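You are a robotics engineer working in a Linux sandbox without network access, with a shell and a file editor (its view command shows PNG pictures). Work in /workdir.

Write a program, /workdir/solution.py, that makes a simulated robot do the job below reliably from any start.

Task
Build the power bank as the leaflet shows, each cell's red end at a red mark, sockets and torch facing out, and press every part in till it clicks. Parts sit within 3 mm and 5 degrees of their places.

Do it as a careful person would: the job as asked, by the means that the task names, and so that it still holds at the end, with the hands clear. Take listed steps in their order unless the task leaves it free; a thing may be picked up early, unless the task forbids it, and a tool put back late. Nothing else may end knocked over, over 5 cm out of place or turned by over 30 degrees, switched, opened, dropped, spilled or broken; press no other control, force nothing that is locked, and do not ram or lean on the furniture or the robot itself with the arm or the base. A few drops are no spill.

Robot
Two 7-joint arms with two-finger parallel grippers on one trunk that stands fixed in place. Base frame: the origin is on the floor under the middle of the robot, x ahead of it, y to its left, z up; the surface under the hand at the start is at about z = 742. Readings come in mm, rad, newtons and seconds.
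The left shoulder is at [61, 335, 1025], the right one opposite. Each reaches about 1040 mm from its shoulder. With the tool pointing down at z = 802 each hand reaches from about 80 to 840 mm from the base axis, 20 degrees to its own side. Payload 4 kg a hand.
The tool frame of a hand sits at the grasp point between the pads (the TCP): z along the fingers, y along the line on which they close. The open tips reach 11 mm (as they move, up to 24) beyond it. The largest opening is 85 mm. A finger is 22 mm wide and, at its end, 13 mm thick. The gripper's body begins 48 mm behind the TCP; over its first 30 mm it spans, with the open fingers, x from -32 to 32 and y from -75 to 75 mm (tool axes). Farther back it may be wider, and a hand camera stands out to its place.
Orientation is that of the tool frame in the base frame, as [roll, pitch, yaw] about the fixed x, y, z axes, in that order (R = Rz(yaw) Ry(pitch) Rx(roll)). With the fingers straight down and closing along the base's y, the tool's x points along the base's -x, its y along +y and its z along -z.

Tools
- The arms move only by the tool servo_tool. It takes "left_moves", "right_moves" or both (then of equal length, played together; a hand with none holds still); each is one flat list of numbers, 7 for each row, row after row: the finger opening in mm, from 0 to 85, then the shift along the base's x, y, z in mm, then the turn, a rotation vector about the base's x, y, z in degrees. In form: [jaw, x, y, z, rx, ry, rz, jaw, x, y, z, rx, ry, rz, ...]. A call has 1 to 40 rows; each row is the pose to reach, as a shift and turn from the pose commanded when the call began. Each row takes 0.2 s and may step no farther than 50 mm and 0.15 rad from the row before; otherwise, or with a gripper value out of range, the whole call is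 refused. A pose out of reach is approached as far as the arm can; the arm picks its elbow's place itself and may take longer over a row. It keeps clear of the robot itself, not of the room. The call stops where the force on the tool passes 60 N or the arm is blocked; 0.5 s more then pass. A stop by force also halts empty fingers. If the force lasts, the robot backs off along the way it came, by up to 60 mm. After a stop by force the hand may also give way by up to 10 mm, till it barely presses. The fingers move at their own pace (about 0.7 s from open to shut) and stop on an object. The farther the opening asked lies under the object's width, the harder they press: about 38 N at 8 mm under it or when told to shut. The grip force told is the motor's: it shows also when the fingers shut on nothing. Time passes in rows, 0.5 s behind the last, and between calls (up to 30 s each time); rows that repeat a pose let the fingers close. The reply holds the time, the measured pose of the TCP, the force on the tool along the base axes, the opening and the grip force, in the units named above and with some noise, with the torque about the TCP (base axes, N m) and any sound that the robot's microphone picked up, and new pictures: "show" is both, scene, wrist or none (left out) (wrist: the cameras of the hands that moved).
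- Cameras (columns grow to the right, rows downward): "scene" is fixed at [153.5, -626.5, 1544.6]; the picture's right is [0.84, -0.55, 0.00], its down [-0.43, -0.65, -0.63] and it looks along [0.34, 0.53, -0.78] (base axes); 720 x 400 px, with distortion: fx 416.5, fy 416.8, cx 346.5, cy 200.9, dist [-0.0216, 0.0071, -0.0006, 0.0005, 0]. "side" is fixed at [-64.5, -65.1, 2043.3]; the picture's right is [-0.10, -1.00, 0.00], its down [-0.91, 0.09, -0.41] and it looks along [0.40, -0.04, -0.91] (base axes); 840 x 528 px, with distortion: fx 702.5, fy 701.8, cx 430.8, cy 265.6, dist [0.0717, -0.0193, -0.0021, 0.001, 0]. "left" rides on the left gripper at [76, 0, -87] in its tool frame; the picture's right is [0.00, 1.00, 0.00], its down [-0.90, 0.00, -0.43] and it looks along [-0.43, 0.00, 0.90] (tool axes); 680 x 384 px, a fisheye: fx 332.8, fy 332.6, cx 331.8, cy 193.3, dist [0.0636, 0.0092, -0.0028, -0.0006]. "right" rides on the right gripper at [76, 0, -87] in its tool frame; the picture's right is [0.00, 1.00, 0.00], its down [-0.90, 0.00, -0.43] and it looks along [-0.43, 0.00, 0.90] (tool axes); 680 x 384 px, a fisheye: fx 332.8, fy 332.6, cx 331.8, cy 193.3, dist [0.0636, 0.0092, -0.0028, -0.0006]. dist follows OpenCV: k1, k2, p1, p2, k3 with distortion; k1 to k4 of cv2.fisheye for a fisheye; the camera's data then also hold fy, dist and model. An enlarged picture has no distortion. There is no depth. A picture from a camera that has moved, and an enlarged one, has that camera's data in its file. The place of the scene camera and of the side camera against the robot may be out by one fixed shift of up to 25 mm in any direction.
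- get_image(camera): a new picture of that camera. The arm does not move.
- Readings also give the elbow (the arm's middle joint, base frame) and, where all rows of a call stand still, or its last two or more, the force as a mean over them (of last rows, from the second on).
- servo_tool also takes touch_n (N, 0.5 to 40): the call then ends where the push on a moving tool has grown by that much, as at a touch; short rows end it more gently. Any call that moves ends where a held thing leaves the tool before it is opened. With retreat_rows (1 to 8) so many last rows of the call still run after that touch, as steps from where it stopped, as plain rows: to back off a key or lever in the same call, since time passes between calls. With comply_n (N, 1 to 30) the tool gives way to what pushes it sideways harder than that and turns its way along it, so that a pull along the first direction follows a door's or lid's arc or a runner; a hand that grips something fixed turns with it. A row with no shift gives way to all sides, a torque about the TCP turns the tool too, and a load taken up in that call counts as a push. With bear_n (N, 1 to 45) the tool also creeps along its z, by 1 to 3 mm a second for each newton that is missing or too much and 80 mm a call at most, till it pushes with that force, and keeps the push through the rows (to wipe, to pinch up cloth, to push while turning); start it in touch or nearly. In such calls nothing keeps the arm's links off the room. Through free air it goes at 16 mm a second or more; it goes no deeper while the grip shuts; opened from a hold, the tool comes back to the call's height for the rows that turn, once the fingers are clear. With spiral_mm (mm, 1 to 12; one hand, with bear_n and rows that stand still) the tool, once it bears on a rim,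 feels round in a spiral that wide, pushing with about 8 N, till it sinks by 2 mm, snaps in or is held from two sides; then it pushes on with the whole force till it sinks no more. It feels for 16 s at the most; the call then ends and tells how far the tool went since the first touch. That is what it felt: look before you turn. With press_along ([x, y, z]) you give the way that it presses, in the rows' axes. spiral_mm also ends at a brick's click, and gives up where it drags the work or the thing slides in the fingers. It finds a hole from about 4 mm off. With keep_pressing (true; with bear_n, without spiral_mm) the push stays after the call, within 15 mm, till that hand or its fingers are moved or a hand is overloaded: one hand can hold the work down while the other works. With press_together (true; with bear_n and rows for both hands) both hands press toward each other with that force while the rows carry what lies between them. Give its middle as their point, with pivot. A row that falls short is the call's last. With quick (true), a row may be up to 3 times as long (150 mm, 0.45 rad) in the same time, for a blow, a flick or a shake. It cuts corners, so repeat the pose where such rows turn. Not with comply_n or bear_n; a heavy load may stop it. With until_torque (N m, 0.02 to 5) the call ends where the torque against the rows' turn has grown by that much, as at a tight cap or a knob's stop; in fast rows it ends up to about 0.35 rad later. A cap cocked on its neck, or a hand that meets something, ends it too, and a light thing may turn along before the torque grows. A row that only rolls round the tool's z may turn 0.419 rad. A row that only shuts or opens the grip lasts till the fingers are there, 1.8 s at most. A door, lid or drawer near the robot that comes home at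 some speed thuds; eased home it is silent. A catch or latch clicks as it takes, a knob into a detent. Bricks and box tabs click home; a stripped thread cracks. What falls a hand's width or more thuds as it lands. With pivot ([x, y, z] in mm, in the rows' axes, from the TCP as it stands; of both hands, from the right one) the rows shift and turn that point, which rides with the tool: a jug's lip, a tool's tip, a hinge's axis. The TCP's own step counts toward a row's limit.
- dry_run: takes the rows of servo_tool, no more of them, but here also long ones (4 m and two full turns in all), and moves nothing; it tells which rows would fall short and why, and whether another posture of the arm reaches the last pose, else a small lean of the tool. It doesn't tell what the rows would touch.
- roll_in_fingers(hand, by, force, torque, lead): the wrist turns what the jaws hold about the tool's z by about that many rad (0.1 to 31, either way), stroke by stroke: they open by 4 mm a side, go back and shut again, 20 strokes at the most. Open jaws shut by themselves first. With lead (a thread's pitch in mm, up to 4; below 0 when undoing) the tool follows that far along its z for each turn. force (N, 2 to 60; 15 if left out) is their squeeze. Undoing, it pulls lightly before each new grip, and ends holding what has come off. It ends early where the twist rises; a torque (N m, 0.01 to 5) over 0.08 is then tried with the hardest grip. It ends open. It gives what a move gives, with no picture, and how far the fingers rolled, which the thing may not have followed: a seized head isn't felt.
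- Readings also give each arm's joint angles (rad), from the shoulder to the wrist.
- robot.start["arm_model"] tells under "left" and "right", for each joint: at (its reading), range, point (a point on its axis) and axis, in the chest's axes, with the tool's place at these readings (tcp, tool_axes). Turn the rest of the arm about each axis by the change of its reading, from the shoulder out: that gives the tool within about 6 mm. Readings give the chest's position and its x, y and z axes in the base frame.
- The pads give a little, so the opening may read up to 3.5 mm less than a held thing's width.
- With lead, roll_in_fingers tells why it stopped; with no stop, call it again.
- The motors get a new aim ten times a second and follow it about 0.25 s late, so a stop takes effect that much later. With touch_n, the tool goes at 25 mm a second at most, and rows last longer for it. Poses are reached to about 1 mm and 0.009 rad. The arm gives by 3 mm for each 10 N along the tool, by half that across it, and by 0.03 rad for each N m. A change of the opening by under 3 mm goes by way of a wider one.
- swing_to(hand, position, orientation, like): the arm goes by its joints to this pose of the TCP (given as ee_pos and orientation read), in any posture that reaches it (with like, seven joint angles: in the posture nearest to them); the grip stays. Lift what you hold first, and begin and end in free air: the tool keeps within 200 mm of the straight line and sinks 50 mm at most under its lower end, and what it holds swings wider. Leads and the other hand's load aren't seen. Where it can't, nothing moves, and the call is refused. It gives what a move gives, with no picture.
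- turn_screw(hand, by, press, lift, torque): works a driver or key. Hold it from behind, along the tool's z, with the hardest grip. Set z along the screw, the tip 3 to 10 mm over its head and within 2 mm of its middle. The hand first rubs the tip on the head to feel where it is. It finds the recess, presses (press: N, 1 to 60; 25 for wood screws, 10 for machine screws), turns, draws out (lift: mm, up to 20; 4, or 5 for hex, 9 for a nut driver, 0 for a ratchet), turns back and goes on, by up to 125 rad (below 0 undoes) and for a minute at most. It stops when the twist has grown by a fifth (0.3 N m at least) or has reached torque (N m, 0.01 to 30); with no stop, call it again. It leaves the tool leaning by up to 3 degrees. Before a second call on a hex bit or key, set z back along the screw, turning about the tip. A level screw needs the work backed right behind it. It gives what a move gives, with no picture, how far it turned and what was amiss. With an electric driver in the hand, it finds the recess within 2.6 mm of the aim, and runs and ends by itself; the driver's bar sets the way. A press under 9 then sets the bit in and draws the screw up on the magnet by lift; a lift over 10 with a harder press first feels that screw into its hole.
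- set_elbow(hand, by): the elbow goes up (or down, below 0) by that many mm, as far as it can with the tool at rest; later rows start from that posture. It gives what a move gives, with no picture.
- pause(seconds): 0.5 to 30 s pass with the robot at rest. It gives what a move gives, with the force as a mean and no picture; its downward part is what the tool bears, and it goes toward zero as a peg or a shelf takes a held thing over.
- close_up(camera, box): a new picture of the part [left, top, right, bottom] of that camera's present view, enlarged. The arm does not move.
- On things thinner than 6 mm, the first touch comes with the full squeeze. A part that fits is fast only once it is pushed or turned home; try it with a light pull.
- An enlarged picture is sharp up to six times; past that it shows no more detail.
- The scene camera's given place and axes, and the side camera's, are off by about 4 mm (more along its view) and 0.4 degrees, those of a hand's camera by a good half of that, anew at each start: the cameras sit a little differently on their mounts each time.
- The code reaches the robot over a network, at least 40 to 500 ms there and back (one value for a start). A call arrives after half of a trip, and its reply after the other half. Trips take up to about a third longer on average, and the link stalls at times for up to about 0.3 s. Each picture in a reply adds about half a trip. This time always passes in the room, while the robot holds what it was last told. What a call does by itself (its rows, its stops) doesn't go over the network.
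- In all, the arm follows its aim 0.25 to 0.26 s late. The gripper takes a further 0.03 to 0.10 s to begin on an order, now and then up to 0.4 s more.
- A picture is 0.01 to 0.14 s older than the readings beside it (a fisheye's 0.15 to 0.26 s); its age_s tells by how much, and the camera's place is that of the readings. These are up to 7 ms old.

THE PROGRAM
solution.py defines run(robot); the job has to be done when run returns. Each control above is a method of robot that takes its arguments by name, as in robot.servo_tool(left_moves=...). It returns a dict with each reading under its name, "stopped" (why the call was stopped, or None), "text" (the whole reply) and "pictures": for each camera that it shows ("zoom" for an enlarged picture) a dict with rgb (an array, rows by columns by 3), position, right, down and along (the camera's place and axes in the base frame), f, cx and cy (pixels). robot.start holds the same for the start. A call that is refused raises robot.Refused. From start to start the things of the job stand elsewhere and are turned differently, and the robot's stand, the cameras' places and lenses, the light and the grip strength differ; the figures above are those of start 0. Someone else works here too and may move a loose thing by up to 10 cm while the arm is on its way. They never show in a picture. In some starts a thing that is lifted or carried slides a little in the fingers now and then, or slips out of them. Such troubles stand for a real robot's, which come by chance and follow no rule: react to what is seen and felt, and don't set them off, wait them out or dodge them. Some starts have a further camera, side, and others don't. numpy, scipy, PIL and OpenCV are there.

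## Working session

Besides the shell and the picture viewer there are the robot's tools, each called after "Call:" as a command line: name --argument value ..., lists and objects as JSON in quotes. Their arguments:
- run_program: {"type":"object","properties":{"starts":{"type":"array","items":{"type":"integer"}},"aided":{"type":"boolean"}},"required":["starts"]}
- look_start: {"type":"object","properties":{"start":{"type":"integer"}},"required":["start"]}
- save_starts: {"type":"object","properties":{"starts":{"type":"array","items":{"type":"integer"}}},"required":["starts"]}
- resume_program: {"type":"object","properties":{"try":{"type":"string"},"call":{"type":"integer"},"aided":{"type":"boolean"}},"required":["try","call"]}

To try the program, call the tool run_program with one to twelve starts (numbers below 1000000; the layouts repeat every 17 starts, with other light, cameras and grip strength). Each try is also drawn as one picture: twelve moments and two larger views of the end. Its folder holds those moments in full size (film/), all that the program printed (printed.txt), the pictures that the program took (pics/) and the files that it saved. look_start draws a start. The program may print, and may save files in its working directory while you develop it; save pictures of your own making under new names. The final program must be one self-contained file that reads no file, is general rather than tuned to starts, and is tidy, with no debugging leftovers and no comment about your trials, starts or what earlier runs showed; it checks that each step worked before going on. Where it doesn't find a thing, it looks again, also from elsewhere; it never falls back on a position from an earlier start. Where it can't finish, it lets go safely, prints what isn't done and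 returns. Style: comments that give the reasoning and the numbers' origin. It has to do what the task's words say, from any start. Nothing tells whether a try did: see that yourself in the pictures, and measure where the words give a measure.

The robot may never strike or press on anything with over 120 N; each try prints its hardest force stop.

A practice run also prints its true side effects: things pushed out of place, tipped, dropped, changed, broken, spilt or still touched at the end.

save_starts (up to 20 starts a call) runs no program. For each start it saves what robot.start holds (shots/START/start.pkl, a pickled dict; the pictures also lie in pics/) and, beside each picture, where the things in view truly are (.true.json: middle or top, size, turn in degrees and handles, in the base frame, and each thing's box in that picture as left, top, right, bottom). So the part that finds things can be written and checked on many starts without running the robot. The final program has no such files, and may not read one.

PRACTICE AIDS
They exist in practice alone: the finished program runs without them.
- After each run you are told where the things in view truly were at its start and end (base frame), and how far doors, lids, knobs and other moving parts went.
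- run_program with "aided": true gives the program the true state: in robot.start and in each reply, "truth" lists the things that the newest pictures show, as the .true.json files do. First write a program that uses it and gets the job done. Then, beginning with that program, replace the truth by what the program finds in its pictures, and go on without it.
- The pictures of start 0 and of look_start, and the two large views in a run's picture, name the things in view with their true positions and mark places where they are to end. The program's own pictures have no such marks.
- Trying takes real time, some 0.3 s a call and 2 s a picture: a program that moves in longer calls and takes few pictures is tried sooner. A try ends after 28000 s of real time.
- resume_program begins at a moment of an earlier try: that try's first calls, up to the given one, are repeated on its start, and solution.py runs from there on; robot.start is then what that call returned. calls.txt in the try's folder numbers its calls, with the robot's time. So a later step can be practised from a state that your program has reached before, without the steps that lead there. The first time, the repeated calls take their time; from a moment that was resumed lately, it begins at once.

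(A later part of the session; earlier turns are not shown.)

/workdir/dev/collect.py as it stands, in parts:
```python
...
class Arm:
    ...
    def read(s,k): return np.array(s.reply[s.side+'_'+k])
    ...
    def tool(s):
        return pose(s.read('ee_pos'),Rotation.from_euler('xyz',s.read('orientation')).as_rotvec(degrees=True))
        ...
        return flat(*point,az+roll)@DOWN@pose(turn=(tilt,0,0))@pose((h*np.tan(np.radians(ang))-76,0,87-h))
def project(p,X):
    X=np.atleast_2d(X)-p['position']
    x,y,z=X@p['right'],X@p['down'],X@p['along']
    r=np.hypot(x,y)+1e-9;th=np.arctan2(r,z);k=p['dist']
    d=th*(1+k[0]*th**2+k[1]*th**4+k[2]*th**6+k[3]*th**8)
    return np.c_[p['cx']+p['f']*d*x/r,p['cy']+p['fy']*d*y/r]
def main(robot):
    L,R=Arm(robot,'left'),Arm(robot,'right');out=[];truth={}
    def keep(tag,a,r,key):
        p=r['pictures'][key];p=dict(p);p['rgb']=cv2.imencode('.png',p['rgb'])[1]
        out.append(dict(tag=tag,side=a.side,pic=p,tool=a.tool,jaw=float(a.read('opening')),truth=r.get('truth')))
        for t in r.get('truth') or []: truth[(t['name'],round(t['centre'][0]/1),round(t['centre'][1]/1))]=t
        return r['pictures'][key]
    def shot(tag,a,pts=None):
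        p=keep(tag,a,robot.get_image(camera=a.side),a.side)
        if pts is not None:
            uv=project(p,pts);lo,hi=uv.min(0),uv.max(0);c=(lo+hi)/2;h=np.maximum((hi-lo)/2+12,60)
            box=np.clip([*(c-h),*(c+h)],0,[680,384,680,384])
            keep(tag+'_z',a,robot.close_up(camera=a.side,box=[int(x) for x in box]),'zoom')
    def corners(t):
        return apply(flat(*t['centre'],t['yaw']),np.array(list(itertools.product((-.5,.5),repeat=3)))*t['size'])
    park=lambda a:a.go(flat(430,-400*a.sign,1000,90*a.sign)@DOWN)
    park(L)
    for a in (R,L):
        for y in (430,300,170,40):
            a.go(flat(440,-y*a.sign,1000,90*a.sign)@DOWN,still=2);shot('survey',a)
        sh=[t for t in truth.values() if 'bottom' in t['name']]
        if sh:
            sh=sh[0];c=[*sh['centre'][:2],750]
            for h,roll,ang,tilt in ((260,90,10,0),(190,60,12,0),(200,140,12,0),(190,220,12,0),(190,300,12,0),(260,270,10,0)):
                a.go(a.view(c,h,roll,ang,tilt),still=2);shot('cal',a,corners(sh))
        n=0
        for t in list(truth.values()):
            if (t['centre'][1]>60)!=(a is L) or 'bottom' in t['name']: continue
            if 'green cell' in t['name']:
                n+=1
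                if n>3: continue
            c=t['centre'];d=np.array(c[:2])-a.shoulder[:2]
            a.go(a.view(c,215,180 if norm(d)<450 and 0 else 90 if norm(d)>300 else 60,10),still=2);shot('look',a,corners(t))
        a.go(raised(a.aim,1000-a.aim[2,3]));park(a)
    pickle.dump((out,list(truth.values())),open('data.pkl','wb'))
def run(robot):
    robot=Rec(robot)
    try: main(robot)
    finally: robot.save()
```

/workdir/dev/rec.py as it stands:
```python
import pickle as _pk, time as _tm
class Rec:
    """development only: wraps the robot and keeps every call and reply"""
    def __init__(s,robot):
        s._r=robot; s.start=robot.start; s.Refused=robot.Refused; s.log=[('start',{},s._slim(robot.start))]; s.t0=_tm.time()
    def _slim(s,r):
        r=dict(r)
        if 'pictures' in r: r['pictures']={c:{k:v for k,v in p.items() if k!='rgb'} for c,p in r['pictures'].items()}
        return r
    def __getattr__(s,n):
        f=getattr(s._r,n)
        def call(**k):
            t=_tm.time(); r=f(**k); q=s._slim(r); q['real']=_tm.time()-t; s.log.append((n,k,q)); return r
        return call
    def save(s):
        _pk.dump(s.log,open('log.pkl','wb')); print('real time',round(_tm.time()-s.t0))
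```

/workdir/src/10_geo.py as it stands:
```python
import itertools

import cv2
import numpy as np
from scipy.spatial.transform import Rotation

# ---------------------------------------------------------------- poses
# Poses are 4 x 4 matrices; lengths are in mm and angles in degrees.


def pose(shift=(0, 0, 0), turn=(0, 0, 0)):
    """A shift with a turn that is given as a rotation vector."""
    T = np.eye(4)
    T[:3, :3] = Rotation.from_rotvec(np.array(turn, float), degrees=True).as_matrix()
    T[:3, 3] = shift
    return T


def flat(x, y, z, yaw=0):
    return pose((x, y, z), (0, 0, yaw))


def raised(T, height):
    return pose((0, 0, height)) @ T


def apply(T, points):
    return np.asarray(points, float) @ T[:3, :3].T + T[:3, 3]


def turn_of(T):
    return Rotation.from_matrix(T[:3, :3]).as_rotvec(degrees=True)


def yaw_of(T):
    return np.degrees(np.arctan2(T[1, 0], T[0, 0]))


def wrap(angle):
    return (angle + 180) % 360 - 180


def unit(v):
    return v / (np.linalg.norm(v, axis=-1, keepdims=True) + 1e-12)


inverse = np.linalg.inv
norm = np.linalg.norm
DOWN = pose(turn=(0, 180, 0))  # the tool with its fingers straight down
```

Call:
run_program --starts '[105,106,107,108,109,110,111,112,113,114,115,116]' --aided true

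```text
start 105: the program ran to its end; ended at 115 s after 87 calls; force stops 0; side effects: none; picture: runs/013_start105/film.png
truly, at the start (base frame, mm): blue bottom shell middle [350.0, 22.0, 751.0], turned -98.0 degrees; green cell middle [330.0, 296.0, 755.0], turned -98.0 degrees; green cell middle [380.0, 290.0, 755.0], turned 82.0 degrees; green cell middle [444.0, 276.0, 758.0], turned 127.0 degrees; green cell middle [567.0, 181.0, 751.0], turned 32.0 degrees; grey cell deck middle [457.0, -2.0, 756.0], turned -111.0 degrees; green cell middle [319.0, 207.0, 755.0], turned -98.0 degrees; green cell middle [387.0, 180.0, 755.0], turned 57.0 degrees; green cell middle [444.0, 113.0, 751.0], turned -4.0 degrees; green cell middle [467.0, 187.0, 755.0], turned 82.0 degrees; white board deck middle [568.0, 28.0, 751.0], turned -91.0 degrees; green charger board middle [339.0, -304.0, 747.0], turned 9.0 degrees; black socket block middle [275.0, 89.0, 747.0], turned 126.0 degrees; yellow torch middle [409.0, -112.0, 748.0], turned 26.0 degrees; charge display middle [417.0, -248.0, 747.0], turned -151.0 degrees; blue top shell middle [641.0, -241.0, 751.0], turned 39.0 degrees
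truly, at the end (base frame, mm): blue bottom shell middle [350.0, 22.0, 751.0], turned -98.0 degrees; green cell middle [330.0, 296.0, 755.0], turned -98.0 degrees; green cell middle [380.0, 290.0, 755.0], turned 82.0 degrees; green cell middle [444.0, 276.0, 758.0], turned 127.0 degrees; green cell middle [567.0, 181.0, 751.0], turned 32.0 degrees; grey cell deck middle [457.0, -2.0, 756.0], turned -111.0 degrees; green cell middle [319.0, 207.0, 755.0], turned -98.0 degrees; green cell middle [387.0, 180.0, 755.0], turned 57.0 degrees; green cell middle [444.0, 113.0, 751.0], turned -4.0 degrees; green cell middle [467.0, 187.0, 755.0], turned 82.0 degrees; white board deck middle [568.0, 28.0, 751.0], turned -91.0 degrees; green charger board middle [339.0, -304.0, 747.0], turned 9.0 degrees; black socket block middle [275.0, 89.0, 747.0], turned 126.0 degrees; yellow torch middle [409.0, -112.0, 748.0], turned 26.0 degrees; charge display middle [417.0, -248.0, 747.0], turned -151.0 degrees; blue top shell middle [641.0, -241.0, 751.0], turned 39.0 degrees
OFF left [437. -43. 853.  56.   0.  -0.] [-6.   7.3 40.5] 17.6 None [175. -60.  91. 104.  61.  82.  52.]
OFF left [391. -50. 853. 223.   0.   0.] [26.1 23.8  8.6] 62.0 None [175. -61.  92. 113.  63.  77. -36.]
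OFF left [437. -51. 853. 304.  -0.   0.] [ 2.7 60.6  8.9] 137.8 None [175. -61.  92. 113.  64.  77. -41.]
OFF left [419. -51. 923. 274.  -0.   0.] [ 16.3  44.6 -55.8] 99.8 None [175. -56.  96. 112.  60.  72. -45.]
real time 186

start 106: the program ran to its end; ended at 115 s after 87 calls; force stops 0; side effects: none; picture: runs/013_start106/film.png
truly, at the start (base frame, mm): blue bottom shell middle [251.0, -150.0, 751.0], turned -81.0 degrees; green cell middle [241.0, 236.0, 753.0], turned 134.0 degrees; green cell middle [371.0, 404.0, 749.0], turned 138.0 degrees; green cell middle [394.0, 275.0, 755.0], turned 84.0 degrees; green cell middle [465.0, 312.0, 755.0], turned 163.0 degrees; grey cell deck middle [421.0, -7.0, 756.0], turned -92.0 degrees; green cell middle [259.0, 152.0, 755.0], turned -117.0 degrees; green cell middle [335.0, 191.0, 755.0], turned -96.0 degrees; green cell middle [384.0, 185.0, 755.0], turned -96.0 degrees; green cell middle [417.0, 128.0, 754.0], turned -91.0 degrees; white board deck middle [527.0, 11.0, 751.0], turned -87.0 degrees; green charger board middle [328.0, -319.0, 747.0], turned 103.0 degrees; black socket block middle [467.0, -388.0, 745.0], turned 113.0 degrees; yellow torch middle [325.0, -126.0, 748.0], turned 40.0 degrees; charge display middle [345.0, -18.0, 747.0], turned 59.0 degrees; blue top shell middle [437.0, -209.0, 752.0], turned 65.0 degrees
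truly, at the end (base frame, mm): blue bottom shell middle [251.0, -150.0, 751.0], turned -81.0 degrees; green cell middle [241.0, 236.0, 753.0], turned 134.0 degrees; green cell middle [371.0, 404.0, 749.0], turned 138.0 degrees; green cell middle [394.0, 275.0, 755.0], turned 84.0 degrees; green cell middle [465.0, 312.0, 755.0], turned 163.0 degrees; grey cell deck middle [421.0, -7.0, 756.0], turned -92.0 degrees; green cell middle [259.0, 152.0, 755.0], turned -117.0 degrees; green cell middle [335.0, 191.0, 755.0], turned -96.0 degrees; green cell middle [384.0, 185.0, 755.0], turned -96.0 degrees; green cell middle [417.0, 128.0, 754.0], turned -91.0 degrees; white board deck middle [527.0, 11.0, 751.0], turned -87.0 degrees; green charger board middle [328.0, -319.0, 747.0], turned 103.0 degrees; black socket block middle [467.0, -388.0, 745.0], turned 113.0 degrees; yellow torch middle [325.0, -126.0, 748.0], turned 40.0 degrees; charge display middle [345.0, -18.0, 747.0], turned 59.0 degrees; blue top shell middle [437.0, -209.0, 752.0], turned 65.0 degrees
OFF right [ 384.    5. 1000.   85.    0.   -0.] [-2.8  0.8 -1.6] 0.2 None [  1.  13.  -5. 101.   1.  66. -96.]
OFF right [ 483.   38. 1000.   52.    0.   -0.] [2.5 0.5 1.3] 0.2 None [  29.   26.  -12.   82.    6.   73. -132.]
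OFF right [287.  38. 853. 306.  -0.  -0.] [ 1.6 -1.7  1. ] 0.4 None [-16.  41. -78. 130.  53.  54.  67.]
OFF right [269.  37. 923. 276.  -0.  -0.] [-2.3 -1.  -2.2] 0.5 None [-30.  28. -88. 127.  35.  57.  54.]
OFF right [491.  47. 884.  86.   0.   0.] [1.9 0.6 2.1] 0.0 None [  35.   35.  -17.   92.   12.   56. -104.]
OFF right [584.  40. 879.  86.   0.   0.] [-2.4  0.5 -1.5] 0.4 None [  33.   45.  -15.   71.   12.   64. -102.]
OFF right [292.  10. 875.  54.   0.  -0.] [ 1.3 -1.1  2. ] 0.3 None [   8.   13.    1.  129.   -1.   38. -124.]
OFF right [341.  44. 876.  84.   0.   0.] [-1.8  3.  -0.7] 0.3 None [  30.   20.  -19.  120.   10.   41. -107.]
OFF right [429.  53. 875.  85.   0.   0.] [ 3.8 -2.8 -0.5] 0.3 None [  38.   29.  -20.  105.   12.   48. -106.]
OFF right [401.  24. 880.  85.   0.   0.] [-2.7  3.5  0.8] 0.4 None [  16.   25.  -11.  110.    6.   46. -101.]
OFF right [ 399.   24. 1000.   84.    0.   -0.] [ 2.5 -1.4  0.1] 0.1 None [ 13.  15. -13.  98.   4.  67. -99.]
OFF left [ 413.  -24. 1000.  294.   -0.   -0.] [-1.4 -2.6 -0.3] 0.2 None [  38.   17.   20.   96.   -6.   68. -107.]
OFF left [ 480.  -38. 1000.  308.   -0.   -0.] [3.7 0.7 0.6] 0.4 None [  48.   26.   17.   83.   -8.   73. -120.]
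OFF left [540. -65. 853.  57.  -0.  -0.] [-0.8  2.1 -1.5] 0.4 None [ 40.  50. -46.  83.  38.  63.  95.]
OFF left [ 374.   10. 1000.  260.   -0.   -0.] [-2.8 -0.7  0.7] 0.5 None [  3.  12.  17. 103.  -4.  66. -74.]
real time 194

start 107: the program ran to its end; ended at 123 s after 87 calls; force stops 0; side effects: none; picture: runs/013_start107/film.png
truly, at the start (base frame, mm): blue bottom shell middle [282.0, -20.0, 751.0], turned -99.0 degrees; green cell middle [255.0, 251.0, 756.0], turned 153.0 degrees; green cell middle [308.0, 363.0, 749.0], turned -10.0 degrees; green cell middle [358.0, 311.0, 755.0], turned -85.0 degrees; green cell middle [302.0, 409.0, 749.0], turned -145.0 degrees; grey cell deck middle [425.0, -62.0, 756.0], turned 84.0 degrees; green cell middle [280.0, 170.0, 755.0], turned -90.0 degrees; green cell middle [330.0, 170.0, 755.0], turned -90.0 degrees; green cell middle [380.0, 170.0, 755.0], turned -90.0 degrees; green cell middle [530.0, 98.0, 751.0], turned 178.0 degrees; white board deck middle [524.0, -10.0, 751.0], turned -98.0 degrees; green charger board middle [276.0, -187.0, 747.0], turned 15.0 degrees; black socket block middle [494.0, -391.0, 745.0], turned 52.0 degrees; yellow torch middle [412.0, -163.0, 748.0], turned -88.0 degrees; charge display middle [358.0, -334.0, 747.0], turned -20.0 degrees; blue top shell middle [484.0, -294.0, 752.0], turned -33.0 degrees
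truly, at the end (base frame, mm): blue bottom shell middle [282.0, -20.0, 751.0], turned -99.0 degrees; green cell middle [255.0, 251.0, 756.0], turned 153.0 degrees; green cell middle [308.0, 363.0, 749.0], turned -10.0 degrees; green cell middle [358.0, 311.0, 755.0], turned -85.0 degrees; green cell middle [302.0, 409.0, 749.0], turned -145.0 degrees; grey cell deck middle [425.0, -62.0, 756.0], turned 84.0 degrees; green cell middle [280.0, 170.0, 755.0], turned -90.0 degrees; green cell middle [330.0, 170.0, 755.0], turned -90.0 degrees; green cell middle [380.0, 170.0, 755.0], turned -90.0 degrees; green cell middle [530.0, 98.0, 751.0], turned 178.0 degrees; white board deck middle [524.0, -10.0, 751.0], turned -98.0 degrees; green charger board middle [276.0, -187.0, 747.0], turned 15.0 degrees; black socket block middle [494.0, -391.0, 745.0], turned 52.0 degrees; yellow torch middle [412.0, -163.0, 748.0], turned -88.0 degrees; charge display middle [358.0, -334.0, 747.0], turned -20.0 degrees; blue top shell middle [484.0, -294.0, 752.0], turned -33.0 degrees
OFF left [ 382.   -5. 1000.  275.   -0.   -0.] [ 1.7  1.9 -0.5] 0.2 None [ 15.  13.  13. 101.  -3.  66. -90.]
OFF left [ 482.  -38. 1000.  308.   -0.   -0.] [-1.4 -2.5 -0.4] 0.2 None [  41.   25.    6.   83.   -2.   72. -125.]
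OFF left [271.  13. 877.  53.   0.  -0.] [-0.9  2.3  0.7] 0.2 None [-21.  11.  -7. 131.   2.  37. 127.]
real time 188

start 108: the program ran to its end; ended at 118 s after 87 calls; force stops 0; side effects: none; picture: runs/013_start108/film.png
truly, at the start (base frame, mm): blue bottom shell middle [298.0, 47.0, 751.0], turned -95.0 degrees; green cell middle [324.0, 475.0, 749.0], turned -66.0 degrees; green cell middle [380.0, 392.0, 755.0], turned 90.0 degrees; green cell middle [436.0, 402.0, 755.0], turned 70.0 degrees; green cell middle [599.0, 399.0, 751.0], turned -142.0 degrees; grey cell deck middle [468.0, 129.0, 756.0], turned -80.0 degrees; green cell middle [282.0, 281.0, 753.0], turned -157.0 degrees; green cell middle [380.0, 270.0, 755.0], turned -90.0 degrees; green cell middle [432.0, 288.0, 757.0], turned 119.0 degrees; green cell middle [480.0, 270.0, 755.0], turned 90.0 degrees; white board deck middle [571.0, 195.0, 751.0], turned -96.0 degrees; green charger board middle [381.0, 156.0, 747.0], turned -102.0 degrees; black socket block middle [511.0, -50.0, 747.0], turned 13.0 degrees; yellow torch middle [384.0, 1.0, 748.0], turned -103.0 degrees; charge display middle [355.0, -76.0, 747.0], turned -166.0 degrees; blue top shell middle [431.0, -188.0, 752.0], turned 121.0 degrees
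truly, at the end (base frame, mm): blue bottom shell middle [298.0, 47.0, 751.0], turned -95.0 degrees; green cell middle [324.0, 475.0, 749.0], turned -66.0 degrees; green cell middle [380.0, 392.0, 755.0], turned 90.0 degrees; green cell middle [436.0, 402.0, 755.0], turned 70.0 degrees; green cell middle [599.0, 399.0, 751.0], turned -142.0 degrees; grey cell deck middle [468.0, 129.0, 756.0], turned -80.0 degrees; green cell middle [282.0, 281.0, 753.0], turned -157.0 degrees; green cell middle [380.0, 270.0, 755.0], turned -90.0 degrees; green cell middle [432.0, 288.0, 757.0], turned 119.0 degrees; green cell middle [480.0, 270.0, 755.0], turned 90.0 degrees; white board deck middle [571.0, 195.0, 751.0], turned -96.0 degrees; green charger board middle [381.0, 156.0, 747.0], turned -102.0 degrees; black socket block middle [511.0, -50.0, 747.0], turned 13.0 degrees; yellow torch middle [384.0, 1.0, 748.0], turned -103.0 degrees; charge display middle [355.0, -76.0, 747.0], turned -166.0 degrees; blue top shell middle [431.0, -188.0, 752.0], turned 121.0 degrees
real time 190

start 109: the program ran to its end; ended at 117 s after 90 calls; force stops 0; side effects: none; picture: runs/013_start109/film.png
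truly, at the start (base frame, mm): blue bottom shell middle [320.0, -58.0, 751.0], turned -94.0 degrees; green cell middle [253.0, 221.0, 751.0], turned -48.0 degrees; green cell middle [393.0, 235.0, 755.0], turned 86.0 degrees; green cell middle [443.0, 232.0, 755.0], turned 86.0 degrees; green cell middle [461.0, 188.0, 755.0], turned -7.0 degrees; grey cell deck middle [405.0, -165.0, 756.0], turned 85.0 degrees; green cell middle [225.0, -58.0, 751.0], turned 134.0 degrees; green cell middle [371.0, 165.0, 757.0], turned -52.0 degrees; green cell middle [334.0, 64.0, 751.0], turned 0.0 degrees; green cell middle [519.0, 84.0, 751.0], turned -170.0 degrees; white board deck middle [521.0, -76.0, 751.0], turned -97.0 degrees; green charger board middle [378.0, -305.0, 747.0], turned -154.0 degrees; black socket block middle [302.0, -428.0, 745.0], turned 116.0 degrees; yellow torch middle [392.0, -43.0, 748.0], turned 104.0 degrees; charge display middle [315.0, -218.0, 747.0], turned 157.0 degrees; blue top shell middle [505.0, -298.0, 752.0], turned -95.0 degrees
truly, at the end (base frame, mm): blue bottom shell middle [320.0, -58.0, 751.0], turned -94.0 degrees; green cell middle [253.0, 221.0, 751.0], turned -48.0 degrees; green cell middle [393.0, 235.0, 755.0], turned 86.0 degrees; green cell middle [443.0, 232.0, 755.0], turned 86.0 degrees; green cell middle [461.0, 188.0, 755.0], turned -7.0 degrees; grey cell deck middle [405.0, -165.0, 756.0], turned 85.0 degrees; green cell middle [225.0, -58.0, 751.0], turned 134.0 degrees; green cell middle [371.0, 165.0, 757.0], turned -52.0 degrees; green cell middle [334.0, 64.0, 751.0], turned 0.0 degrees; green cell middle [519.0, 84.0, 751.0], turned -170.0 degrees; white board deck middle [521.0, -76.0, 751.0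], turned -97.0 degrees; green charger board middle [378.0, -305.0, 747.0], turned -154.0 degrees; black socket block middle [302.0, -428.0, 745.0], turned 116.0 degrees; yellow torch middle [392.0, -43.0, 748.0], turned 104.0 degrees; charge display middle [315.0, -218.0, 747.0], turned 157.0 degrees; blue top shell middle [505.0, -298.0, 752.0], turned -95.0 degrees
OFF right [ 417.   23. 1000.   67.    0.   -0.] [-0.7 -2.7 -0.2] 0.2 None [   3.   19.  -26.   95.    9.   68. -121.]
OFF right [357.  50. 863. 137.  -0.   0.] [2.5 2.5 0.5] 0.4 None [ 12.  32. -52. 118.  35.  47. -79.]
OFF right [383.  42. 923. 275.  -0.  -0.] [-3.   0.7 -1. ] 0.5 None [ -8.  49. -87. 109.  51.  76.  41.]
OFF right [326.  65. 879.  83.   0.   0.] [ 2.1 -2.7  1.5] 0.3 None [  30.   22.  -45.  123.   23.   43. -121.]
OFF right [533.  33. 879.  86.   0.   0.] [-1.2  3.9  0.4] 0.5 None [  16.   43.  -31.   82.   23.   62. -112.]
OFF right [325.  12. 875.  83.   0.   0.] [-1.2 -2.  -2.7] 0.5 None [ -12.   19.  -29.  124.   15.   39. -112.]
OFF right [284. -14. 873.  53.   0.  -0.] [-0.8 -2.7  1. ] 0.2 None [ -26.   13.  -11.  130.    4.   37. -129.]
OFF right [446.  46. 876.  85.   0.   0.] [2.1 1.7 1.9] 0.3 None [  22.   35.  -36.  100.   25.   54. -118.]
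OFF right [304.  30. 875.  54.   0.  -0.] [-1.6  0.1 -2.6] 0.3 None [   8.   17.  -27.  127.   12.   38. -139.]
OFF right [ 452.    9. 1000.   85.    0.    0.] [3.3 1.6 2.5] 0.3 None [ -10.   24.  -29.   87.   12.   72. -106.]
OFF left [ 478.  -38. 1000.  308.   -0.   -0.] [-4.   2.3  0.1] 0.1 None [  67.   29.   47.   85.  -22.   75. -108.]
OFF left [470. -53. 923.  86.   0.  -0.] [ 4.  -3.5 -0.2] 0.3 None [ 44.  30. -12.  92.   7.  59.  89.]
OFF left [470. -60. 923. 274.  -0.   0.] [-1.3  0.6  2.1] 0.4 None [ 87.  32.  42.  95. -24.  63. -72.]
OFF left [242. -23. 879.  52.   0.  -0.] [ 1.7  1.2 -2.2] 0.3 None [ 25.   8.   5. 136.  -2.  36. 132.]
OFF left [346. -10. 883.  84.   0.  -0.] [ 0.8 -0.2  2.4] 0.5 None [ 23.  19.  18. 118.  -8.  44. 106.]
OFF left [ 373.   10. 1000.  260.   -0.   -0.] [-2.7 -0.3 -1.5] 0.2 None [ 38.  19.  65. 104. -18.  69. -58.]
real time 190

start 110: the program ran to its end; ended at 112 s after 87 calls; force stops 0; side effects: none; picture: runs/013_start110/film.png
truly, at the start (base frame, mm): blue bottom shell middle [260.0, 44.0, 751.0], turned -100.0 degrees; green cell middle [234.0, 424.0, 749.0], turned 72.0 degrees; green cell middle [313.0, 302.0, 755.0], turned 85.0 degrees; green cell middle [381.0, 421.0, 749.0], turned -7.0 degrees; green cell middle [546.0, 409.0, 750.0], turned 54.0 degrees; grey cell deck middle [396.0, 50.0, 756.0], turned -97.0 degrees; green cell middle [255.0, 217.0, 755.0], turned -95.0 degrees; green cell middle [305.0, 212.0, 755.0], turned -95.0 degrees; green cell middle [356.0, 240.0, 757.0], turned 122.0 degrees; green cell middle [536.0, 226.0, 751.0], turned -125.0 degrees; white board deck middle [520.0, 76.0, 751.0], turned -94.0 degrees; green charger board middle [264.0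, -115.0, 747.0], turned -30.0 degrees; black socket block middle [276.0, -218.0, 747.0], turned -81.0 degrees; yellow torch middle [432.0, -73.0, 748.0], turned -120.0 degrees; charge display middle [385.0, -149.0, 747.0], turned 162.0 degrees; blue top shell middle [507.0, -146.0, 752.0], turned -91.0 degrees
truly, at the end (base frame, mm): blue bottom shell middle [260.0, 44.0, 751.0], turned -100.0 degrees; green cell middle [234.0, 424.0, 749.0], turned 72.0 degrees; green cell middle [313.0, 302.0, 755.0], turned 85.0 degrees; green cell middle [381.0, 421.0, 749.0], turned -7.0 degrees; green cell middle [546.0, 409.0, 750.0], turned 54.0 degrees; grey cell deck middle [396.0, 50.0, 756.0], turned -97.0 degrees; green cell middle [255.0, 217.0, 755.0], turned -95.0 degrees; green cell middle [305.0, 212.0, 755.0], turned -95.0 degrees; green cell middle [356.0, 240.0, 757.0], turned 122.0 degrees; green cell middle [536.0, 226.0, 751.0], turned -125.0 degrees; white board deck middle [520.0, 76.0, 751.0], turned -94.0 degrees; green charger board middle [264.0, -115.0, 747.0], turned -30.0 degrees; black socket block middle [276.0, -218.0, 747.0], turned -81.0 degrees; yellow torch middle [432.0, -73.0, 748.0], turned -120.0 degrees; charge display middle [385.0, -149.0, 747.0], turned 162.0 degrees; blue top shell middle [507.0, -146.0, 752.0], turned -91.0 degrees
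OFF right [ 378.    5. 1000.   85.    0.   -0.] [ 0.5  3.  -1.6] 0.2 None [ 47.  17.  55. 102. -15.  69. -77.]
OFF right [ 478.   38. 1000.   52.    0.   -0.] [-0.2 -4.   2.5] 0.2 None [  68.   30.   50.   84.  -23.   77. -106.]
OFF right [427.  67. 923.  86.   0.   0.] [-1.5  1.5 -1.3] 0.2 None [ 89.  25.  32. 102. -15.  57. -79.]
OFF right [400.  59. 853. 223.  -0.  -0.] [ 2.8 -0.2  1.1] 0.6 None [ 54.  28.  -6. 111.   5.  42.  40.]
OFF right [263.  36. 875.  53.   0.  -0.] [-2.2  1.4 -1.6] 0.2 None [  74.   13.   47.  135.  -16.   37. -107.]
OFF right [ 372.  -10. 1000.  100.    0.   -0.] [ 0.6 -3.7 -0.9] 0.4 None [ 28.  16.  51. 103. -13.  68. -63.]
OFF left [275.  -1. 883.  53.   0.  -0.] [-0.   2.7  0.1] 0.3 None [-55.  28. -72. 129.  37.  48.  86.]
OFF left [528. -25. 879.  86.   0.  -0.] [-0.3 -3.5  0.9] 0.3 None [ -3.  50. -54.  82.  41.  68.  64.]
real time 177

start 111: the program ran to its end; ended at 116 s after 87 calls; force stops 0; side effects: none; picture: runs/013_start111/film.png
truly, at the start (base frame, mm): blue bottom shell middle [356.0, -22.0, 751.0], turned -72.0 degrees; green cell middle [291.0, 313.0, 755.0], turned 94.0 degrees; green cell middle [344.0, 273.0, 757.0], turned 61.0 degrees; green cell middle [416.0, 284.0, 755.0], turned 93.0 degrees; green cell middle [590.0, 232.0, 751.0], turned 169.0 degrees; grey cell deck middle [554.0, -102.0, 756.0], turned -155.0 degrees; green cell middle [282.0, 107.0, 751.0], turned -166.0 degrees; green cell middle [371.0, 191.0, 755.0], turned -87.0 degrees; green cell middle [421.0, 194.0, 755.0], turned -87.0 degrees; green cell middle [438.0, 69.0, 751.0], turned 80.0 degrees; white board deck middle [586.0, 66.0, 751.0], turned -62.0 degrees; green charger board middle [346.0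, -395.0, 745.0], turned -18.0 degrees; black socket block middle [563.0, -217.0, 747.0], turned -172.0 degrees; yellow torch middle [373.0, -215.0, 748.0], turned -5.0 degrees; charge display middle [457.0, -6.0, 747.0], turned 145.0 degrees; blue top shell middle [536.0, -335.0, 752.0], turned -150.0 degrees
truly, at the end (base frame, mm): blue bottom shell middle [356.0, -22.0, 751.0], turned -72.0 degrees; green cell middle [291.0, 313.0, 755.0], turned 94.0 degrees; green cell middle [344.0, 273.0, 757.0], turned 61.0 degrees; green cell middle [416.0, 284.0, 755.0], turned 93.0 degrees; green cell middle [590.0, 232.0, 751.0], turned 169.0 degrees; grey cell deck middle [554.0, -102.0, 756.0], turned -155.0 degrees; green cell middle [282.0, 107.0, 751.0], turned -166.0 degrees; green cell middle [371.0, 191.0, 755.0], turned -87.0 degrees; green cell middle [421.0, 194.0, 755.0], turned -87.0 degrees; green cell middle [438.0, 69.0, 751.0], turned 80.0 degrees; white board deck middle [586.0, 66.0, 751.0], turned -62.0 degrees; green charger board middle [346.0, -395.0, 745.0], turned -18.0 degrees; black socket block middle [563.0, -217.0, 747.0], turned -172.0 degrees; yellow torch middle [373.0, -215.0, 748.0], turned -5.0 degrees; charge display middle [457.0, -6.0, 747.0], turned 145.0 degrees; blue top shell middle [536.0, -335.0, 752.0], turned -150.0 degrees
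OFF right [ 417.   23. 1000.   67.    0.   -0.] [-2.4 -0.5 -1.8] 0.2 None [  13.   17.  -14.   96.    4.   68. -117.]
OFF right [433.  50. 923.  86.   0.   0.] [ 1.6 -0.4  1.9] 0.2 None [  31.   26.  -26.  100.   13.   57. -106.]
real time 185

start 112: the program ran to its end; ended at 128 s after 90 calls; force stops 0; side effects: none; picture: runs/013_start112/film.png
truly, at the start (base frame, mm): blue bottom shell middle [326.0, 0.0, 751.0], turned -94.0 degrees; green cell middle [228.0, 314.0, 751.0], turned 91.0 degrees; green cell middle [330.0, 260.0, 755.0], turned 90.0 degrees; green cell middle [402.0, 286.0, 755.0], turned 84.0 degrees; green cell middle [491.0, 230.0, 751.0], turned -39.0 degrees; grey cell deck middle [407.0, 3.0, 756.0], turned -89.0 degrees; green cell middle [241.0, 18.0, 751.0], turned -10.0 degrees; green cell middle [305.0, 96.0, 751.0], turned 155.0 degrees; green cell middle [380.0, 170.0, 755.0], turned -90.0 degrees; green cell middle [430.0, 170.0, 755.0], turned 90.0 degrees; white board deck middle [538.0, 49.0, 751.0], turned -91.0 degrees; green charger board middle [315.0, -257.0, 747.0], turned 138.0 degrees; black socket block middle [462.0, -392.0, 745.0], turned 125.0 degrees; yellow torch middle [299.0, -144.0, 748.0], turned 17.0 degrees; charge display middle [299.0, -342.0, 747.0], turned -137.0 degrees; blue top shell middle [512.0, -184.0, 752.0], turned -102.0 degrees
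truly, at the end (base frame, mm): blue bottom shell middle [326.0, 0.0, 751.0], turned -94.0 degrees; green cell middle [228.0, 314.0, 751.0], turned 91.0 degrees; green cell middle [330.0, 260.0, 755.0], turned 90.0 degrees; green cell middle [402.0, 286.0, 755.0], turned 84.0 degrees; green cell middle [491.0, 230.0, 751.0], turned -39.0 degrees; grey cell deck middle [407.0, 3.0, 756.0], turned -89.0 degrees; green cell middle [241.0, 18.0, 751.0], turned -10.0 degrees; green cell middle [305.0, 96.0, 751.0], turned 155.0 degrees; green cell middle [380.0, 170.0, 755.0], turned -90.0 degrees; green cell middle [430.0, 170.0, 755.0], turned 90.0 degrees; white board deck middle [538.0, 49.0, 751.0], turned -91.0 degrees; green charger board middle [315.0, -257.0, 747.0], turned 138.0 degrees; black socket block middle [462.0, -392.0, 745.0], turned 125.0 degrees; yellow torch middle [299.0, -144.0, 748.0], turned 17.0 degrees; charge display middle [299.0, -342.0, 747.0], turned -137.0 degrees; blue top shell middle [512.0, -184.0, 752.0], turned -102.0 degrees
OFF right [ 383.    5. 1000.   85.    0.   -0.] [-1.3 -1.4 -1.9] 0.2 None [  8.  13.   6. 102.  -1.  66. -92.]
OFF right [448.  55. 853.  56.   0.   0.] [ 0.9 -1.4  3.1] 0.3 None [  49.   32.   -9.  103.    6.   46. -129.]
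OFF right [404.  55. 863. 137.  -0.   0.] [ 1.2  2.6 -1.5] 0.3 None [ 32.  30. -31. 110.  21.  45. -63.]
OFF right [399.  68. 879.  85.   0.   0.] [-1.3  1.3 -1.8] 0.1 None [  52.   26.  -22.  110.   13.   46. -108.]
OFF right [615.  42. 879.  86.   0.   0.] [2.  1.8 0.7] 0.2 None [  36.   50.  -13.   61.   11.   70. -100.]
OFF right [289.  24. 875.  53.   0.  -0.] [-1.7 -3.   1.7] 0.3 None [  21.   13.   -1.  130.    0.   37. -125.]
OFF right [409.  -3. 873.  85.   0.  -0.] [-2.5 -1.6 -0.5] 0.2 None [ -3.  26.   1. 109.  -0.  45. -94.]
OFF right [309.  46. 876.  83.   0.   0.] [5.  2.9 2.1] 0.2 None [  30.   16.  -17.  125.    7.   39. -104.]
OFF right [261.   6. 875.  53.   0.  -0.] [-1.6 -1.9 -2.4] 0.2 None [   9.   10.    6.  134.   -2.   35. -123.]
OFF right [479.  23. 880.  85.   0.   0.] [-2.6 -0.9  4.6] 0.3 None [ 17.  32.  -8.  95.   5.  54. -99.]
OFF right [ 477.   23. 1000.   85.   -0.    0.] [ 0.5  0.9 -3.4] 0.1 None [ 18.  25.  -7.  84.   3.  72. -97.]
OFF left [ 382.   -5. 1000.  275.   -0.   -0.] [ 0.4 -0.7  2.5] 0.3 None [ 12.  13.   9. 101.  -2.  67. -92.]
OFF left [ 482.  -38. 1000.  308.   -0.   -0.] [-1.6  0.9 -3. ] 0.3 None [  38.   25.    2.   84.   -1.   71. -126.]
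OFF left [403. -48. 863. 137.   0.  -0.] [ 3.  -0.6  0.8] 0.4 None [ 21.  32. -38. 109.  26.  47.  19.]
OFF left [429. -56. 923. 274.  -0.   0.] [-3.6  0.9 -0.6] 0.2 None [ 55.  23.  -0. 102.   0.  55. -94.]
OFF left [192.   3. 879.  50.   0.  -0.] [ 2.4 -0.9 -0.2] 0.2 None [-28.   3. -25. 142.   2.  35. 129.]
OFF left [ 348.   -2. 1000.   84.    0.   -0.] [-0.8  2.5 -1.5] 0.4 None [-20.  10. -24. 106.   4.  65.  93.]
real time 204

start 113: the program ran to its end; ended at 127 s after 87 calls; force stops 0; side effects: none; picture: runs/013_start113/film.png
truly, at the start (base frame, mm): blue bottom shell middle [392.0, 18.0, 751.0], turned 159.0 degrees; green cell middle [354.0, 315.0, 755.0], turned -15.0 degrees; green cell middle [428.0, 267.0, 755.0], turned 87.0 degrees; green cell middle [496.0, 274.0, 757.0], turned 120.0 degrees; green cell middle [625.0, 149.0, 751.0], turned -154.0 degrees; grey cell deck middle [510.0, -10.0, 756.0], turned -90.0 degrees; green cell middle [343.0, 163.0, 755.0], turned -133.0 degrees; green cell middle [415.0, 188.0, 758.0], turned -110.0 degrees; green cell middle [474.0, 175.0, 755.0], turned -93.0 degrees; green cell middle [585.0, 123.0, 751.0], turned 110.0 degrees; white board deck middle [620.0, -117.0, 751.0], turned 96.0 degrees; green charger board middle [370.0, -116.0, 747.0], turned -90.0 degrees; black socket block middle [656.0, 49.0, 747.0], turned 63.0 degrees; yellow torch middle [376.0, -287.0, 748.0], turned 86.0 degrees; charge display middle [353.0, -427.0, 745.0], turned -68.0 degrees; blue top shell middle [458.0, -283.0, 752.0], turned 68.0 degrees
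truly, at the end (base frame, mm): blue bottom shell middle [392.0, 18.0, 751.0], turned 159.0 degrees; green cell middle [354.0, 315.0, 755.0], turned -15.0 degrees; green cell middle [428.0, 267.0, 755.0], turned 87.0 degrees; green cell middle [496.0, 274.0, 757.0], turned 120.0 degrees; green cell middle [625.0, 149.0, 751.0], turned -154.0 degrees; grey cell deck middle [510.0, -10.0, 756.0], turned -90.0 degrees; green cell middle [343.0, 163.0, 755.0], turned -133.0 degrees; green cell middle [415.0, 188.0, 758.0], turned -110.0 degrees; green cell middle [474.0, 175.0, 755.0], turned -93.0 degrees; green cell middle [585.0, 123.0, 751.0], turned 110.0 degrees; white board deck middle [620.0, -117.0, 751.0], turned 96.0 degrees; green charger board middle [370.0, -116.0, 747.0], turned -90.0 degrees; black socket block middle [656.0, 49.0, 747.0], turned 63.0 degrees; yellow torch middle [376.0, -287.0, 748.0], turned 86.0 degrees; charge display middle [353.0, -427.0, 745.0], turned -68.0 degrees; blue top shell middle [458.0, -283.0, 752.0], turned 68.0 degrees
OFF left [ 385.   -5. 1000.  275.   -0.   -0.] [-2.6 -0.8 -0.2] 0.1 None [ -8.  13. -16. 101.   4.  66. -99.]
OFF left [ 483.  -38. 1000.  308.   -0.   -0.] [ 3.7 -0.6 -0.6] 0.1 None [  24.   27.  -21.   81.   10.   73. -136.]
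OFF left [436. -40. 863. 137.   0.   0.] [-2.1  1.3  1. ] 0.2 None [  3.  44. -60. 104.  45.  59.   2.]
real time 193

start 114: the program ran to its end; ended at 119 s after 87 calls; force stops 0; side effects: none; picture: runs/013_start114/film.png
truly, at the start (base frame, mm): blue bottom shell middle [406.0, 23.0, 751.0], turned -75.0 degrees; green cell middle [397.0, 347.0, 755.0], turned 96.0 degrees; green cell middle [424.0, 363.0, 755.0], turned 85.0 degrees; green cell middle [473.0, 359.0, 755.0], turned 84.0 degrees; green cell middle [603.0, 253.0, 751.0], turned -88.0 degrees; grey cell deck middle [518.0, 73.0, 756.0], turned -98.0 degrees; green cell middle [375.0, 140.0, 751.0], turned -18.0 degrees; green cell middle [437.0, 230.0, 755.0], turned 78.0 degrees; green cell middle [465.0, 269.0, 755.0], turned -96.0 degrees; green cell middle [587.0, 215.0, 751.0], turned 108.0 degrees; white board deck middle [634.0, 81.0, 751.0], turned -104.0 degrees; green charger board middle [562.0, -312.0, 747.0], turned -64.0 degrees; black socket block middle [443.0, -111.0, 747.0], turned 173.0 degrees; yellow torch middle [373.0, -184.0, 748.0], turned -64.0 degrees; charge display middle [389.0, -233.0, 747.0], turned -10.0 degrees; blue top shell middle [591.0, -179.0, 752.0], turned -54.0 degrees
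truly, at the end (base frame, mm): blue bottom shell middle [406.0, 23.0, 751.0], turned -75.0 degrees; green cell middle [397.0, 347.0, 755.0], turned 96.0 degrees; green cell middle [424.0, 363.0, 755.0], turned 85.0 degrees; green cell middle [473.0, 359.0, 755.0], turned 84.0 degrees; green cell middle [603.0, 253.0, 751.0], turned -88.0 degrees; grey cell deck middle [518.0, 73.0, 756.0], turned -98.0 degrees; green cell middle [375.0, 140.0, 751.0], turned -18.0 degrees; green cell middle [437.0, 230.0, 755.0], turned 78.0 degrees; green cell middle [465.0, 269.0, 755.0], turned -96.0 degrees; green cell middle [587.0, 215.0, 751.0], turned 108.0 degrees; white board deck middle [634.0, 81.0, 751.0], turned -104.0 degrees; green charger board middle [562.0, -312.0, 747.0], turned -64.0 degrees; black socket block middle [443.0, -111.0, 747.0], turned 173.0 degrees; yellow torch middle [373.0, -184.0, 748.0], turned -64.0 degrees; charge display middle [389.0, -233.0, 747.0], turned -10.0 degrees; blue top shell middle [591.0, -179.0, 752.0], turned -54.0 degrees
OFF right [498.  50. 923.  87.   0.   0.] [ 0.1 -3.  -0.5] 0.2 None [ 50.  31.   1.  88.  -1.  61. -92.]
OFF right [516.  49. 853.  57.   0.   0.] [-1.1  2.8  0.2] 0.1 None [  54.   39.    9.   89.   -7.   53. -117.]
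OFF right [349.  32. 876.  84.   0.   0.] [ 2.3  0.9 -1.6] 0.3 None [ 33.  20.   3. 119.  -1.  41. -94.]
OFF right [554.  20. 880.  86.   0.   0.] [-1.5 -2.5  1.5] 0.2 None [ 23.  41.   6.  78.  -4.  61. -90.]
OFF right [ 552.   20. 1000.   86.    0.    0.] [-0.1  3.  -0.2] 0.1 None [ 23.  35.   6.  66.  -4.  79. -91.]
real time 183

start 115: the program ran to its end; ended at 116 s after 87 calls; force stops 0; side effects: none; picture: runs/013_start115/film.png
truly, at the start (base frame, mm): blue bottom shell middle [324.0, -35.0, 751.0], turned 10.0 degrees; green cell middle [347.0, 275.0, 755.0], turned -85.0 degrees; green cell middle [397.0, 279.0, 755.0], turned 95.0 degrees; green cell middle [458.0, 285.0, 758.0], turned 26.0 degrees; green cell middle [606.0, 149.0, 751.0], turned -104.0 degrees; grey cell deck middle [445.0, -17.0, 756.0], turned -89.0 degrees; green cell middle [291.0, 186.0, 751.0], turned 90.0 degrees; green cell middle [384.0, 157.0, 755.0], turned 95.0 degrees; green cell middle [500.0, 215.0, 758.0], turned -16.0 degrees; green cell middle [513.0, 98.0, 751.0], turned 155.0 degrees; white board deck middle [595.0, 12.0, 751.0], turned -91.0 degrees; green charger board middle [482.0, -245.0, 747.0], turned 178.0 degrees; black socket block middle [371.0, -319.0, 747.0], turned -137.0 degrees; yellow torch middle [317.0, -138.0, 748.0], turned 55.0 degrees; charge display middle [383.0, -372.0, 746.0], turned 136.0 degrees; blue top shell middle [541.0, -163.0, 752.0], turned -172.0 degrees
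truly, at the end (base frame, mm): blue bottom shell middle [324.0, -35.0, 751.0], turned 10.0 degrees; green cell middle [347.0, 275.0, 755.0], turned -85.0 degrees; green cell middle [397.0, 279.0, 755.0], turned 95.0 degrees; green cell middle [458.0, 285.0, 758.0], turned 26.0 degrees; green cell middle [606.0, 149.0, 751.0], turned -104.0 degrees; grey cell deck middle [445.0, -17.0, 756.0], turned -89.0 degrees; green cell middle [291.0, 186.0, 751.0], turned 90.0 degrees; green cell middle [384.0, 157.0, 755.0], turned 95.0 degrees; green cell middle [500.0, 215.0, 758.0], turned -16.0 degrees; green cell middle [513.0, 98.0, 751.0], turned 155.0 degrees; white board deck middle [595.0, 12.0, 751.0], turned -91.0 degrees; green charger board middle [482.0, -245.0, 747.0], turned 178.0 degrees; black socket block middle [371.0, -319.0, 747.0], turned -137.0 degrees; yellow torch middle [317.0, -138.0, 748.0], turned 55.0 degrees; charge display middle [383.0, -372.0, 746.0], turned 136.0 degrees; blue top shell middle [541.0, -163.0, 752.0], turned -172.0 degrees
real time 178

start 116: the program ran to its end; ended at 141 s after 90 calls; force stops 0; side effects: none; picture: runs/013_start116/film.png
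truly, at the start (base frame, mm): blue bottom shell middle [397.0, -97.0, 751.0], turned -95.0 degrees; green cell middle [334.0, 234.0, 753.0], turned 164.0 degrees; green cell middle [466.0, 322.0, 749.0], turned 6.0 degrees; green cell middle [480.0, 210.0, 755.0], turned 90.0 degrees; green cell middle [552.0, 265.0, 754.0], turned -136.0 degrees; grey cell deck middle [664.0, 135.0, 756.0], turned -104.0 degrees; green cell middle [346.0, 134.0, 754.0], turned 57.0 degrees; green cell middle [430.0, 120.0, 755.0], turned -90.0 degrees; green cell middle [480.0, 120.0, 755.0], turned -90.0 degrees; green cell middle [597.0, 59.0, 751.0], turned 52.0 degrees; white board deck middle [635.0, -67.0, 751.0], turned -88.0 degrees; green charger board middle [597.0, -392.0, 747.0], turned 156.0 degrees; black socket block middle [439.0, 11.0, 747.0], turned -64.0 degrees; yellow torch middle [558.0, -122.0, 748.0], turned 170.0 degrees; charge display middle [553.0, -322.0, 747.0], turned 20.0 degrees; blue top shell middle [417.0, -268.0, 752.0], turned 177.0 degrees
truly, at the end (base frame, mm): blue bottom shell middle [397.0, -97.0, 751.0], turned -95.0 degrees; green cell middle [334.0, 234.0, 753.0], turned 164.0 degrees; green cell middle [466.0, 322.0, 749.0], turned 6.0 degrees; green cell middle [480.0, 210.0, 755.0], turned 90.0 degrees; green cell middle [552.0, 265.0, 754.0], turned -136.0 degrees; grey cell deck middle [664.0, 135.0, 756.0], turned -104.0 degrees; green cell middle [346.0, 134.0, 754.0], turned 57.0 degrees; green cell middle [430.0, 120.0, 755.0], turned -90.0 degrees; green cell middle [480.0, 120.0, 755.0], turned -90.0 degrees; green cell middle [597.0, 59.0, 751.0], turned 52.0 degrees; white board deck middle [635.0, -67.0, 751.0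], turned -88.0 degrees; green charger board middle [597.0, -392.0, 747.0], turned 156.0 degrees; black socket block middle [439.0, 11.0, 747.0], turned -64.0 degrees; yellow torch middle [558.0, -122.0, 748.0], turned 170.0 degrees; charge display middle [553.0, -322.0, 747.0], turned 20.0 degrees; blue top shell middle [417.0, -268.0, 752.0], turned 177.0 degrees
real time 200
```

```bash
cd /workdir; df -h . | tail -1; du -sh runs
```

```text
/dev/vda        252G  2.5G   79G   4% /
1.1G	runs
```

```bash
cd /workdir && cat runs/011_start0/printed.txt | cut -c1-260 | head -14; python3 - <<'E'
s=open('/workdir/dev/collect.py').read()
a=s.index('def project');b=s.index('def run(')
main='''
def main(robot):
    L,R=Arm(robot,'left'),Arm(robot,'right');a=R;f=open('out.txt','w')
    def raw(d,n=1,still=0,**k):
        d=np.array(d,float)
        rows=[[85,*(d*(i+1)/n),0,0,0] for i in range(n)]+[[85,*d,0,0,0]]*still
        a.reply=robot.servo_tool(right_moves=[float(x) for x in np.ravel(rows)],**k);a.aim=pose(d)@a.aim
    def err(): return ' '.join(f'{x:.1f}' for x in a.tool[:3,3]-a.aim[:3,3])+'/'+f"{norm(turn_of(a.tool@inverse(a.aim))):.1f}"
    def seq(name,steps,n=1,still=0,**k):
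        o=[]
        for d in steps: raw(d,n,still,**k);o.append(err())
        print(name,' | '.join(o),file=f)
    a.aim=a.tool
    raw((20,0,-140),5)
    A=a.aim.copy()
    seq('long',[(0,120,0),(0,-120,0)]*5,4,2)
    seq('zero',[(0,0,0)]*3,3)
    seq('long slow',[(0,120,0),(0,-120,0)]*3,12,4)
    seq('mid',[(0,30,0),(0,-30,0)]*5,2,1)
    seq('ten',[(0,10,0),(0,-10,0)]*5,2,1)
    seq('three',[(0,3,0),(0,-3,0)]*5,1,1)
    seq('one',[(0,1,0),(0,-1,0)]*5,1,1)
    seq('x.3',[(.3,0,0)]*12,1,1)
    seq('z-1',[(0,0,-1)]*12,1,1)
    seq('z30',[(0,0,30),(0,0,-30)]*5,3,1)
    seq('z10t',[(0,0,10),(0,0,-10)]*5,4,0,touch_n=3)
    seq('z4t',[(0,0,4),(0,0,-4)]*5,4,0,touch_n=3)
    for k in range(5):
        raw((0,100*(-1)**k,0),4,2);T=a.aim[:3,3].copy();o=[]
        for i in range(6):
            e=T-a.tool[:3,3];o.append(' '.join(f'{x:.1f}' for x in e));raw(e,1,1)
        print('nudge',' | '.join(o),file=f)
    for by in (-30,100,100):
        t=a.reply['clock'];a.reply=robot.set_elbow(hand='right',by=by);print(by,np.degrees(a.read('joint angles')).round(),a.read('elbow'),err(),a.reply['clock']-t,a.reply['stopped'],[l for l in a.reply['text'].split('\\n') if not l.startswith(('left','right','chest'))],file=f)
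    f.close()
'''
open('/workdir/solution.py','w').write(open('/workdir/dev/rec.py').read()+open('/workdir/src/10_geo.py').read()+s[:a]+main+s[b:])
E
```

```text
4.7 [0.073, 0.469, -0.171, 1.941, 0.115, 0.74, -1.883] [450.1, -249.9, 859.7] [248.1, -320.7, 1398.6] None
zero 0.2 0.0 -0.3 | 0.2 0.0 -0.3 | 0.2 0.0 -0.3 | 0.2 0.0 -0.3 8.0
tiny 0.1 0.0 0.8 | 0.1 0.0 0.7 | 0.0 0.0 0.7 | -0.0 0.0 0.7 | -0.1 0.0 0.7 | 0.9 -0.6 0.7 | 0.7 -0.6 0.6 | 0.7 -0.6 0.7 14.6
x.3 0.4 -0.5 0.7 | 0.5 0.2 -0.5 | 0.1 0.2 -0.4 | 1.0 -0.2 0.8 | 0.6 -0.1 0.7 | 0.3 -0.2 0.7 | -0.0 -0.2 0.7 | 0.6 -1.0 0.5 | 1.0 0.1 0.6 | 1.5 -0.5 0.6 22.8
y.3 1.0 0.6 0.4 | 1.0 0.3 0.5 | -0.1 0.4 0.3 | -0.0 -0.0 0.4 | -0.0 -0.3 0.3 | -0.0 -0.6 0.4 | 0.7 -0.0 -0.5 | 0.7 -0.2 0.5 | -0.0 0.2 0.4 | 0.5 0.7 0.5 31.0
y-.3 -0.1 0.3 0.3 | -0.0 0.6 0.5 | 1.1 -0.1 0.4 | 0.1 -0.4 0.5 | 0.2 -0.1 0.6 | 0.4 0.2 -0.6 | 0.5 0.6 -0.5 | 0.5 0.9 -0.5 | -0.3 0.0 -0.3 | -0.2 0.3 -0.2 39.2
z-1 -0.1 0.4 -0.5 | -0.0 0.4 0.6 | 0.3 -0.3 -0.3 | 0.7 -0.1 0.4 | 0.4 -0.3 -0.7 | 0.6 -0.3 -0.6 | 0.6 -0.3 0.5 | 0.5 -0.3 0.2 | 0.9 -0.1 0.2 | 0.5 1.0 0.2 47.4
z-4 -0.1 0.2 0.1 | 0.2 0.4 0.2 | -0.3 0.8 -0.2 | -0.0 0.7 -0.1 | 0.1 0.1 0.2 | 0.2 0.0 0.1 | 0.5 0.2 0.0 | 0.4 0.3 0.4 55.6
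updown 0.3 0.2 0.4 | -0.2 -0.1 0.7 | -0.0 0.2 -0.2 | 0.1 0.1 0.1 | -0.1 0.4 0.6 | -0.0 0.3 0.2 | -0.3 -0.1 -0.1 | -0.5 0.4 0.0 65.4
zero -0.4 0.4 0.1 | -0.4 0.4 0.1 | -0.4 0.4 0.1 70.3
updown touch -0.7 1.0 -0.4 | 0.5 0.3 -0.1 | 0.7 -0.4 -0.4 | 0.2 0.2 0.0 | 0.2 1.4 0.0 | 0.7 -0.3 -0.3 | 0.8 0.5 0.0 | 1.2 0.0 0.5 81.6
xy 0.3 -0.3 -0.6 | 0.4 -0.1 -0.2 | 0.1 -1.1 0.2 | 0.1 -0.9 0.1 | 0.1 -0.1 0.0 | 0.3 0.3 0.5 | -0.6 0.0 0.2 | 0.1 -0.2 1.3 91.4
[0.087, 0.555, -0.154, 1.97, 0.138, 0.625, -1.901]
real time 56
```

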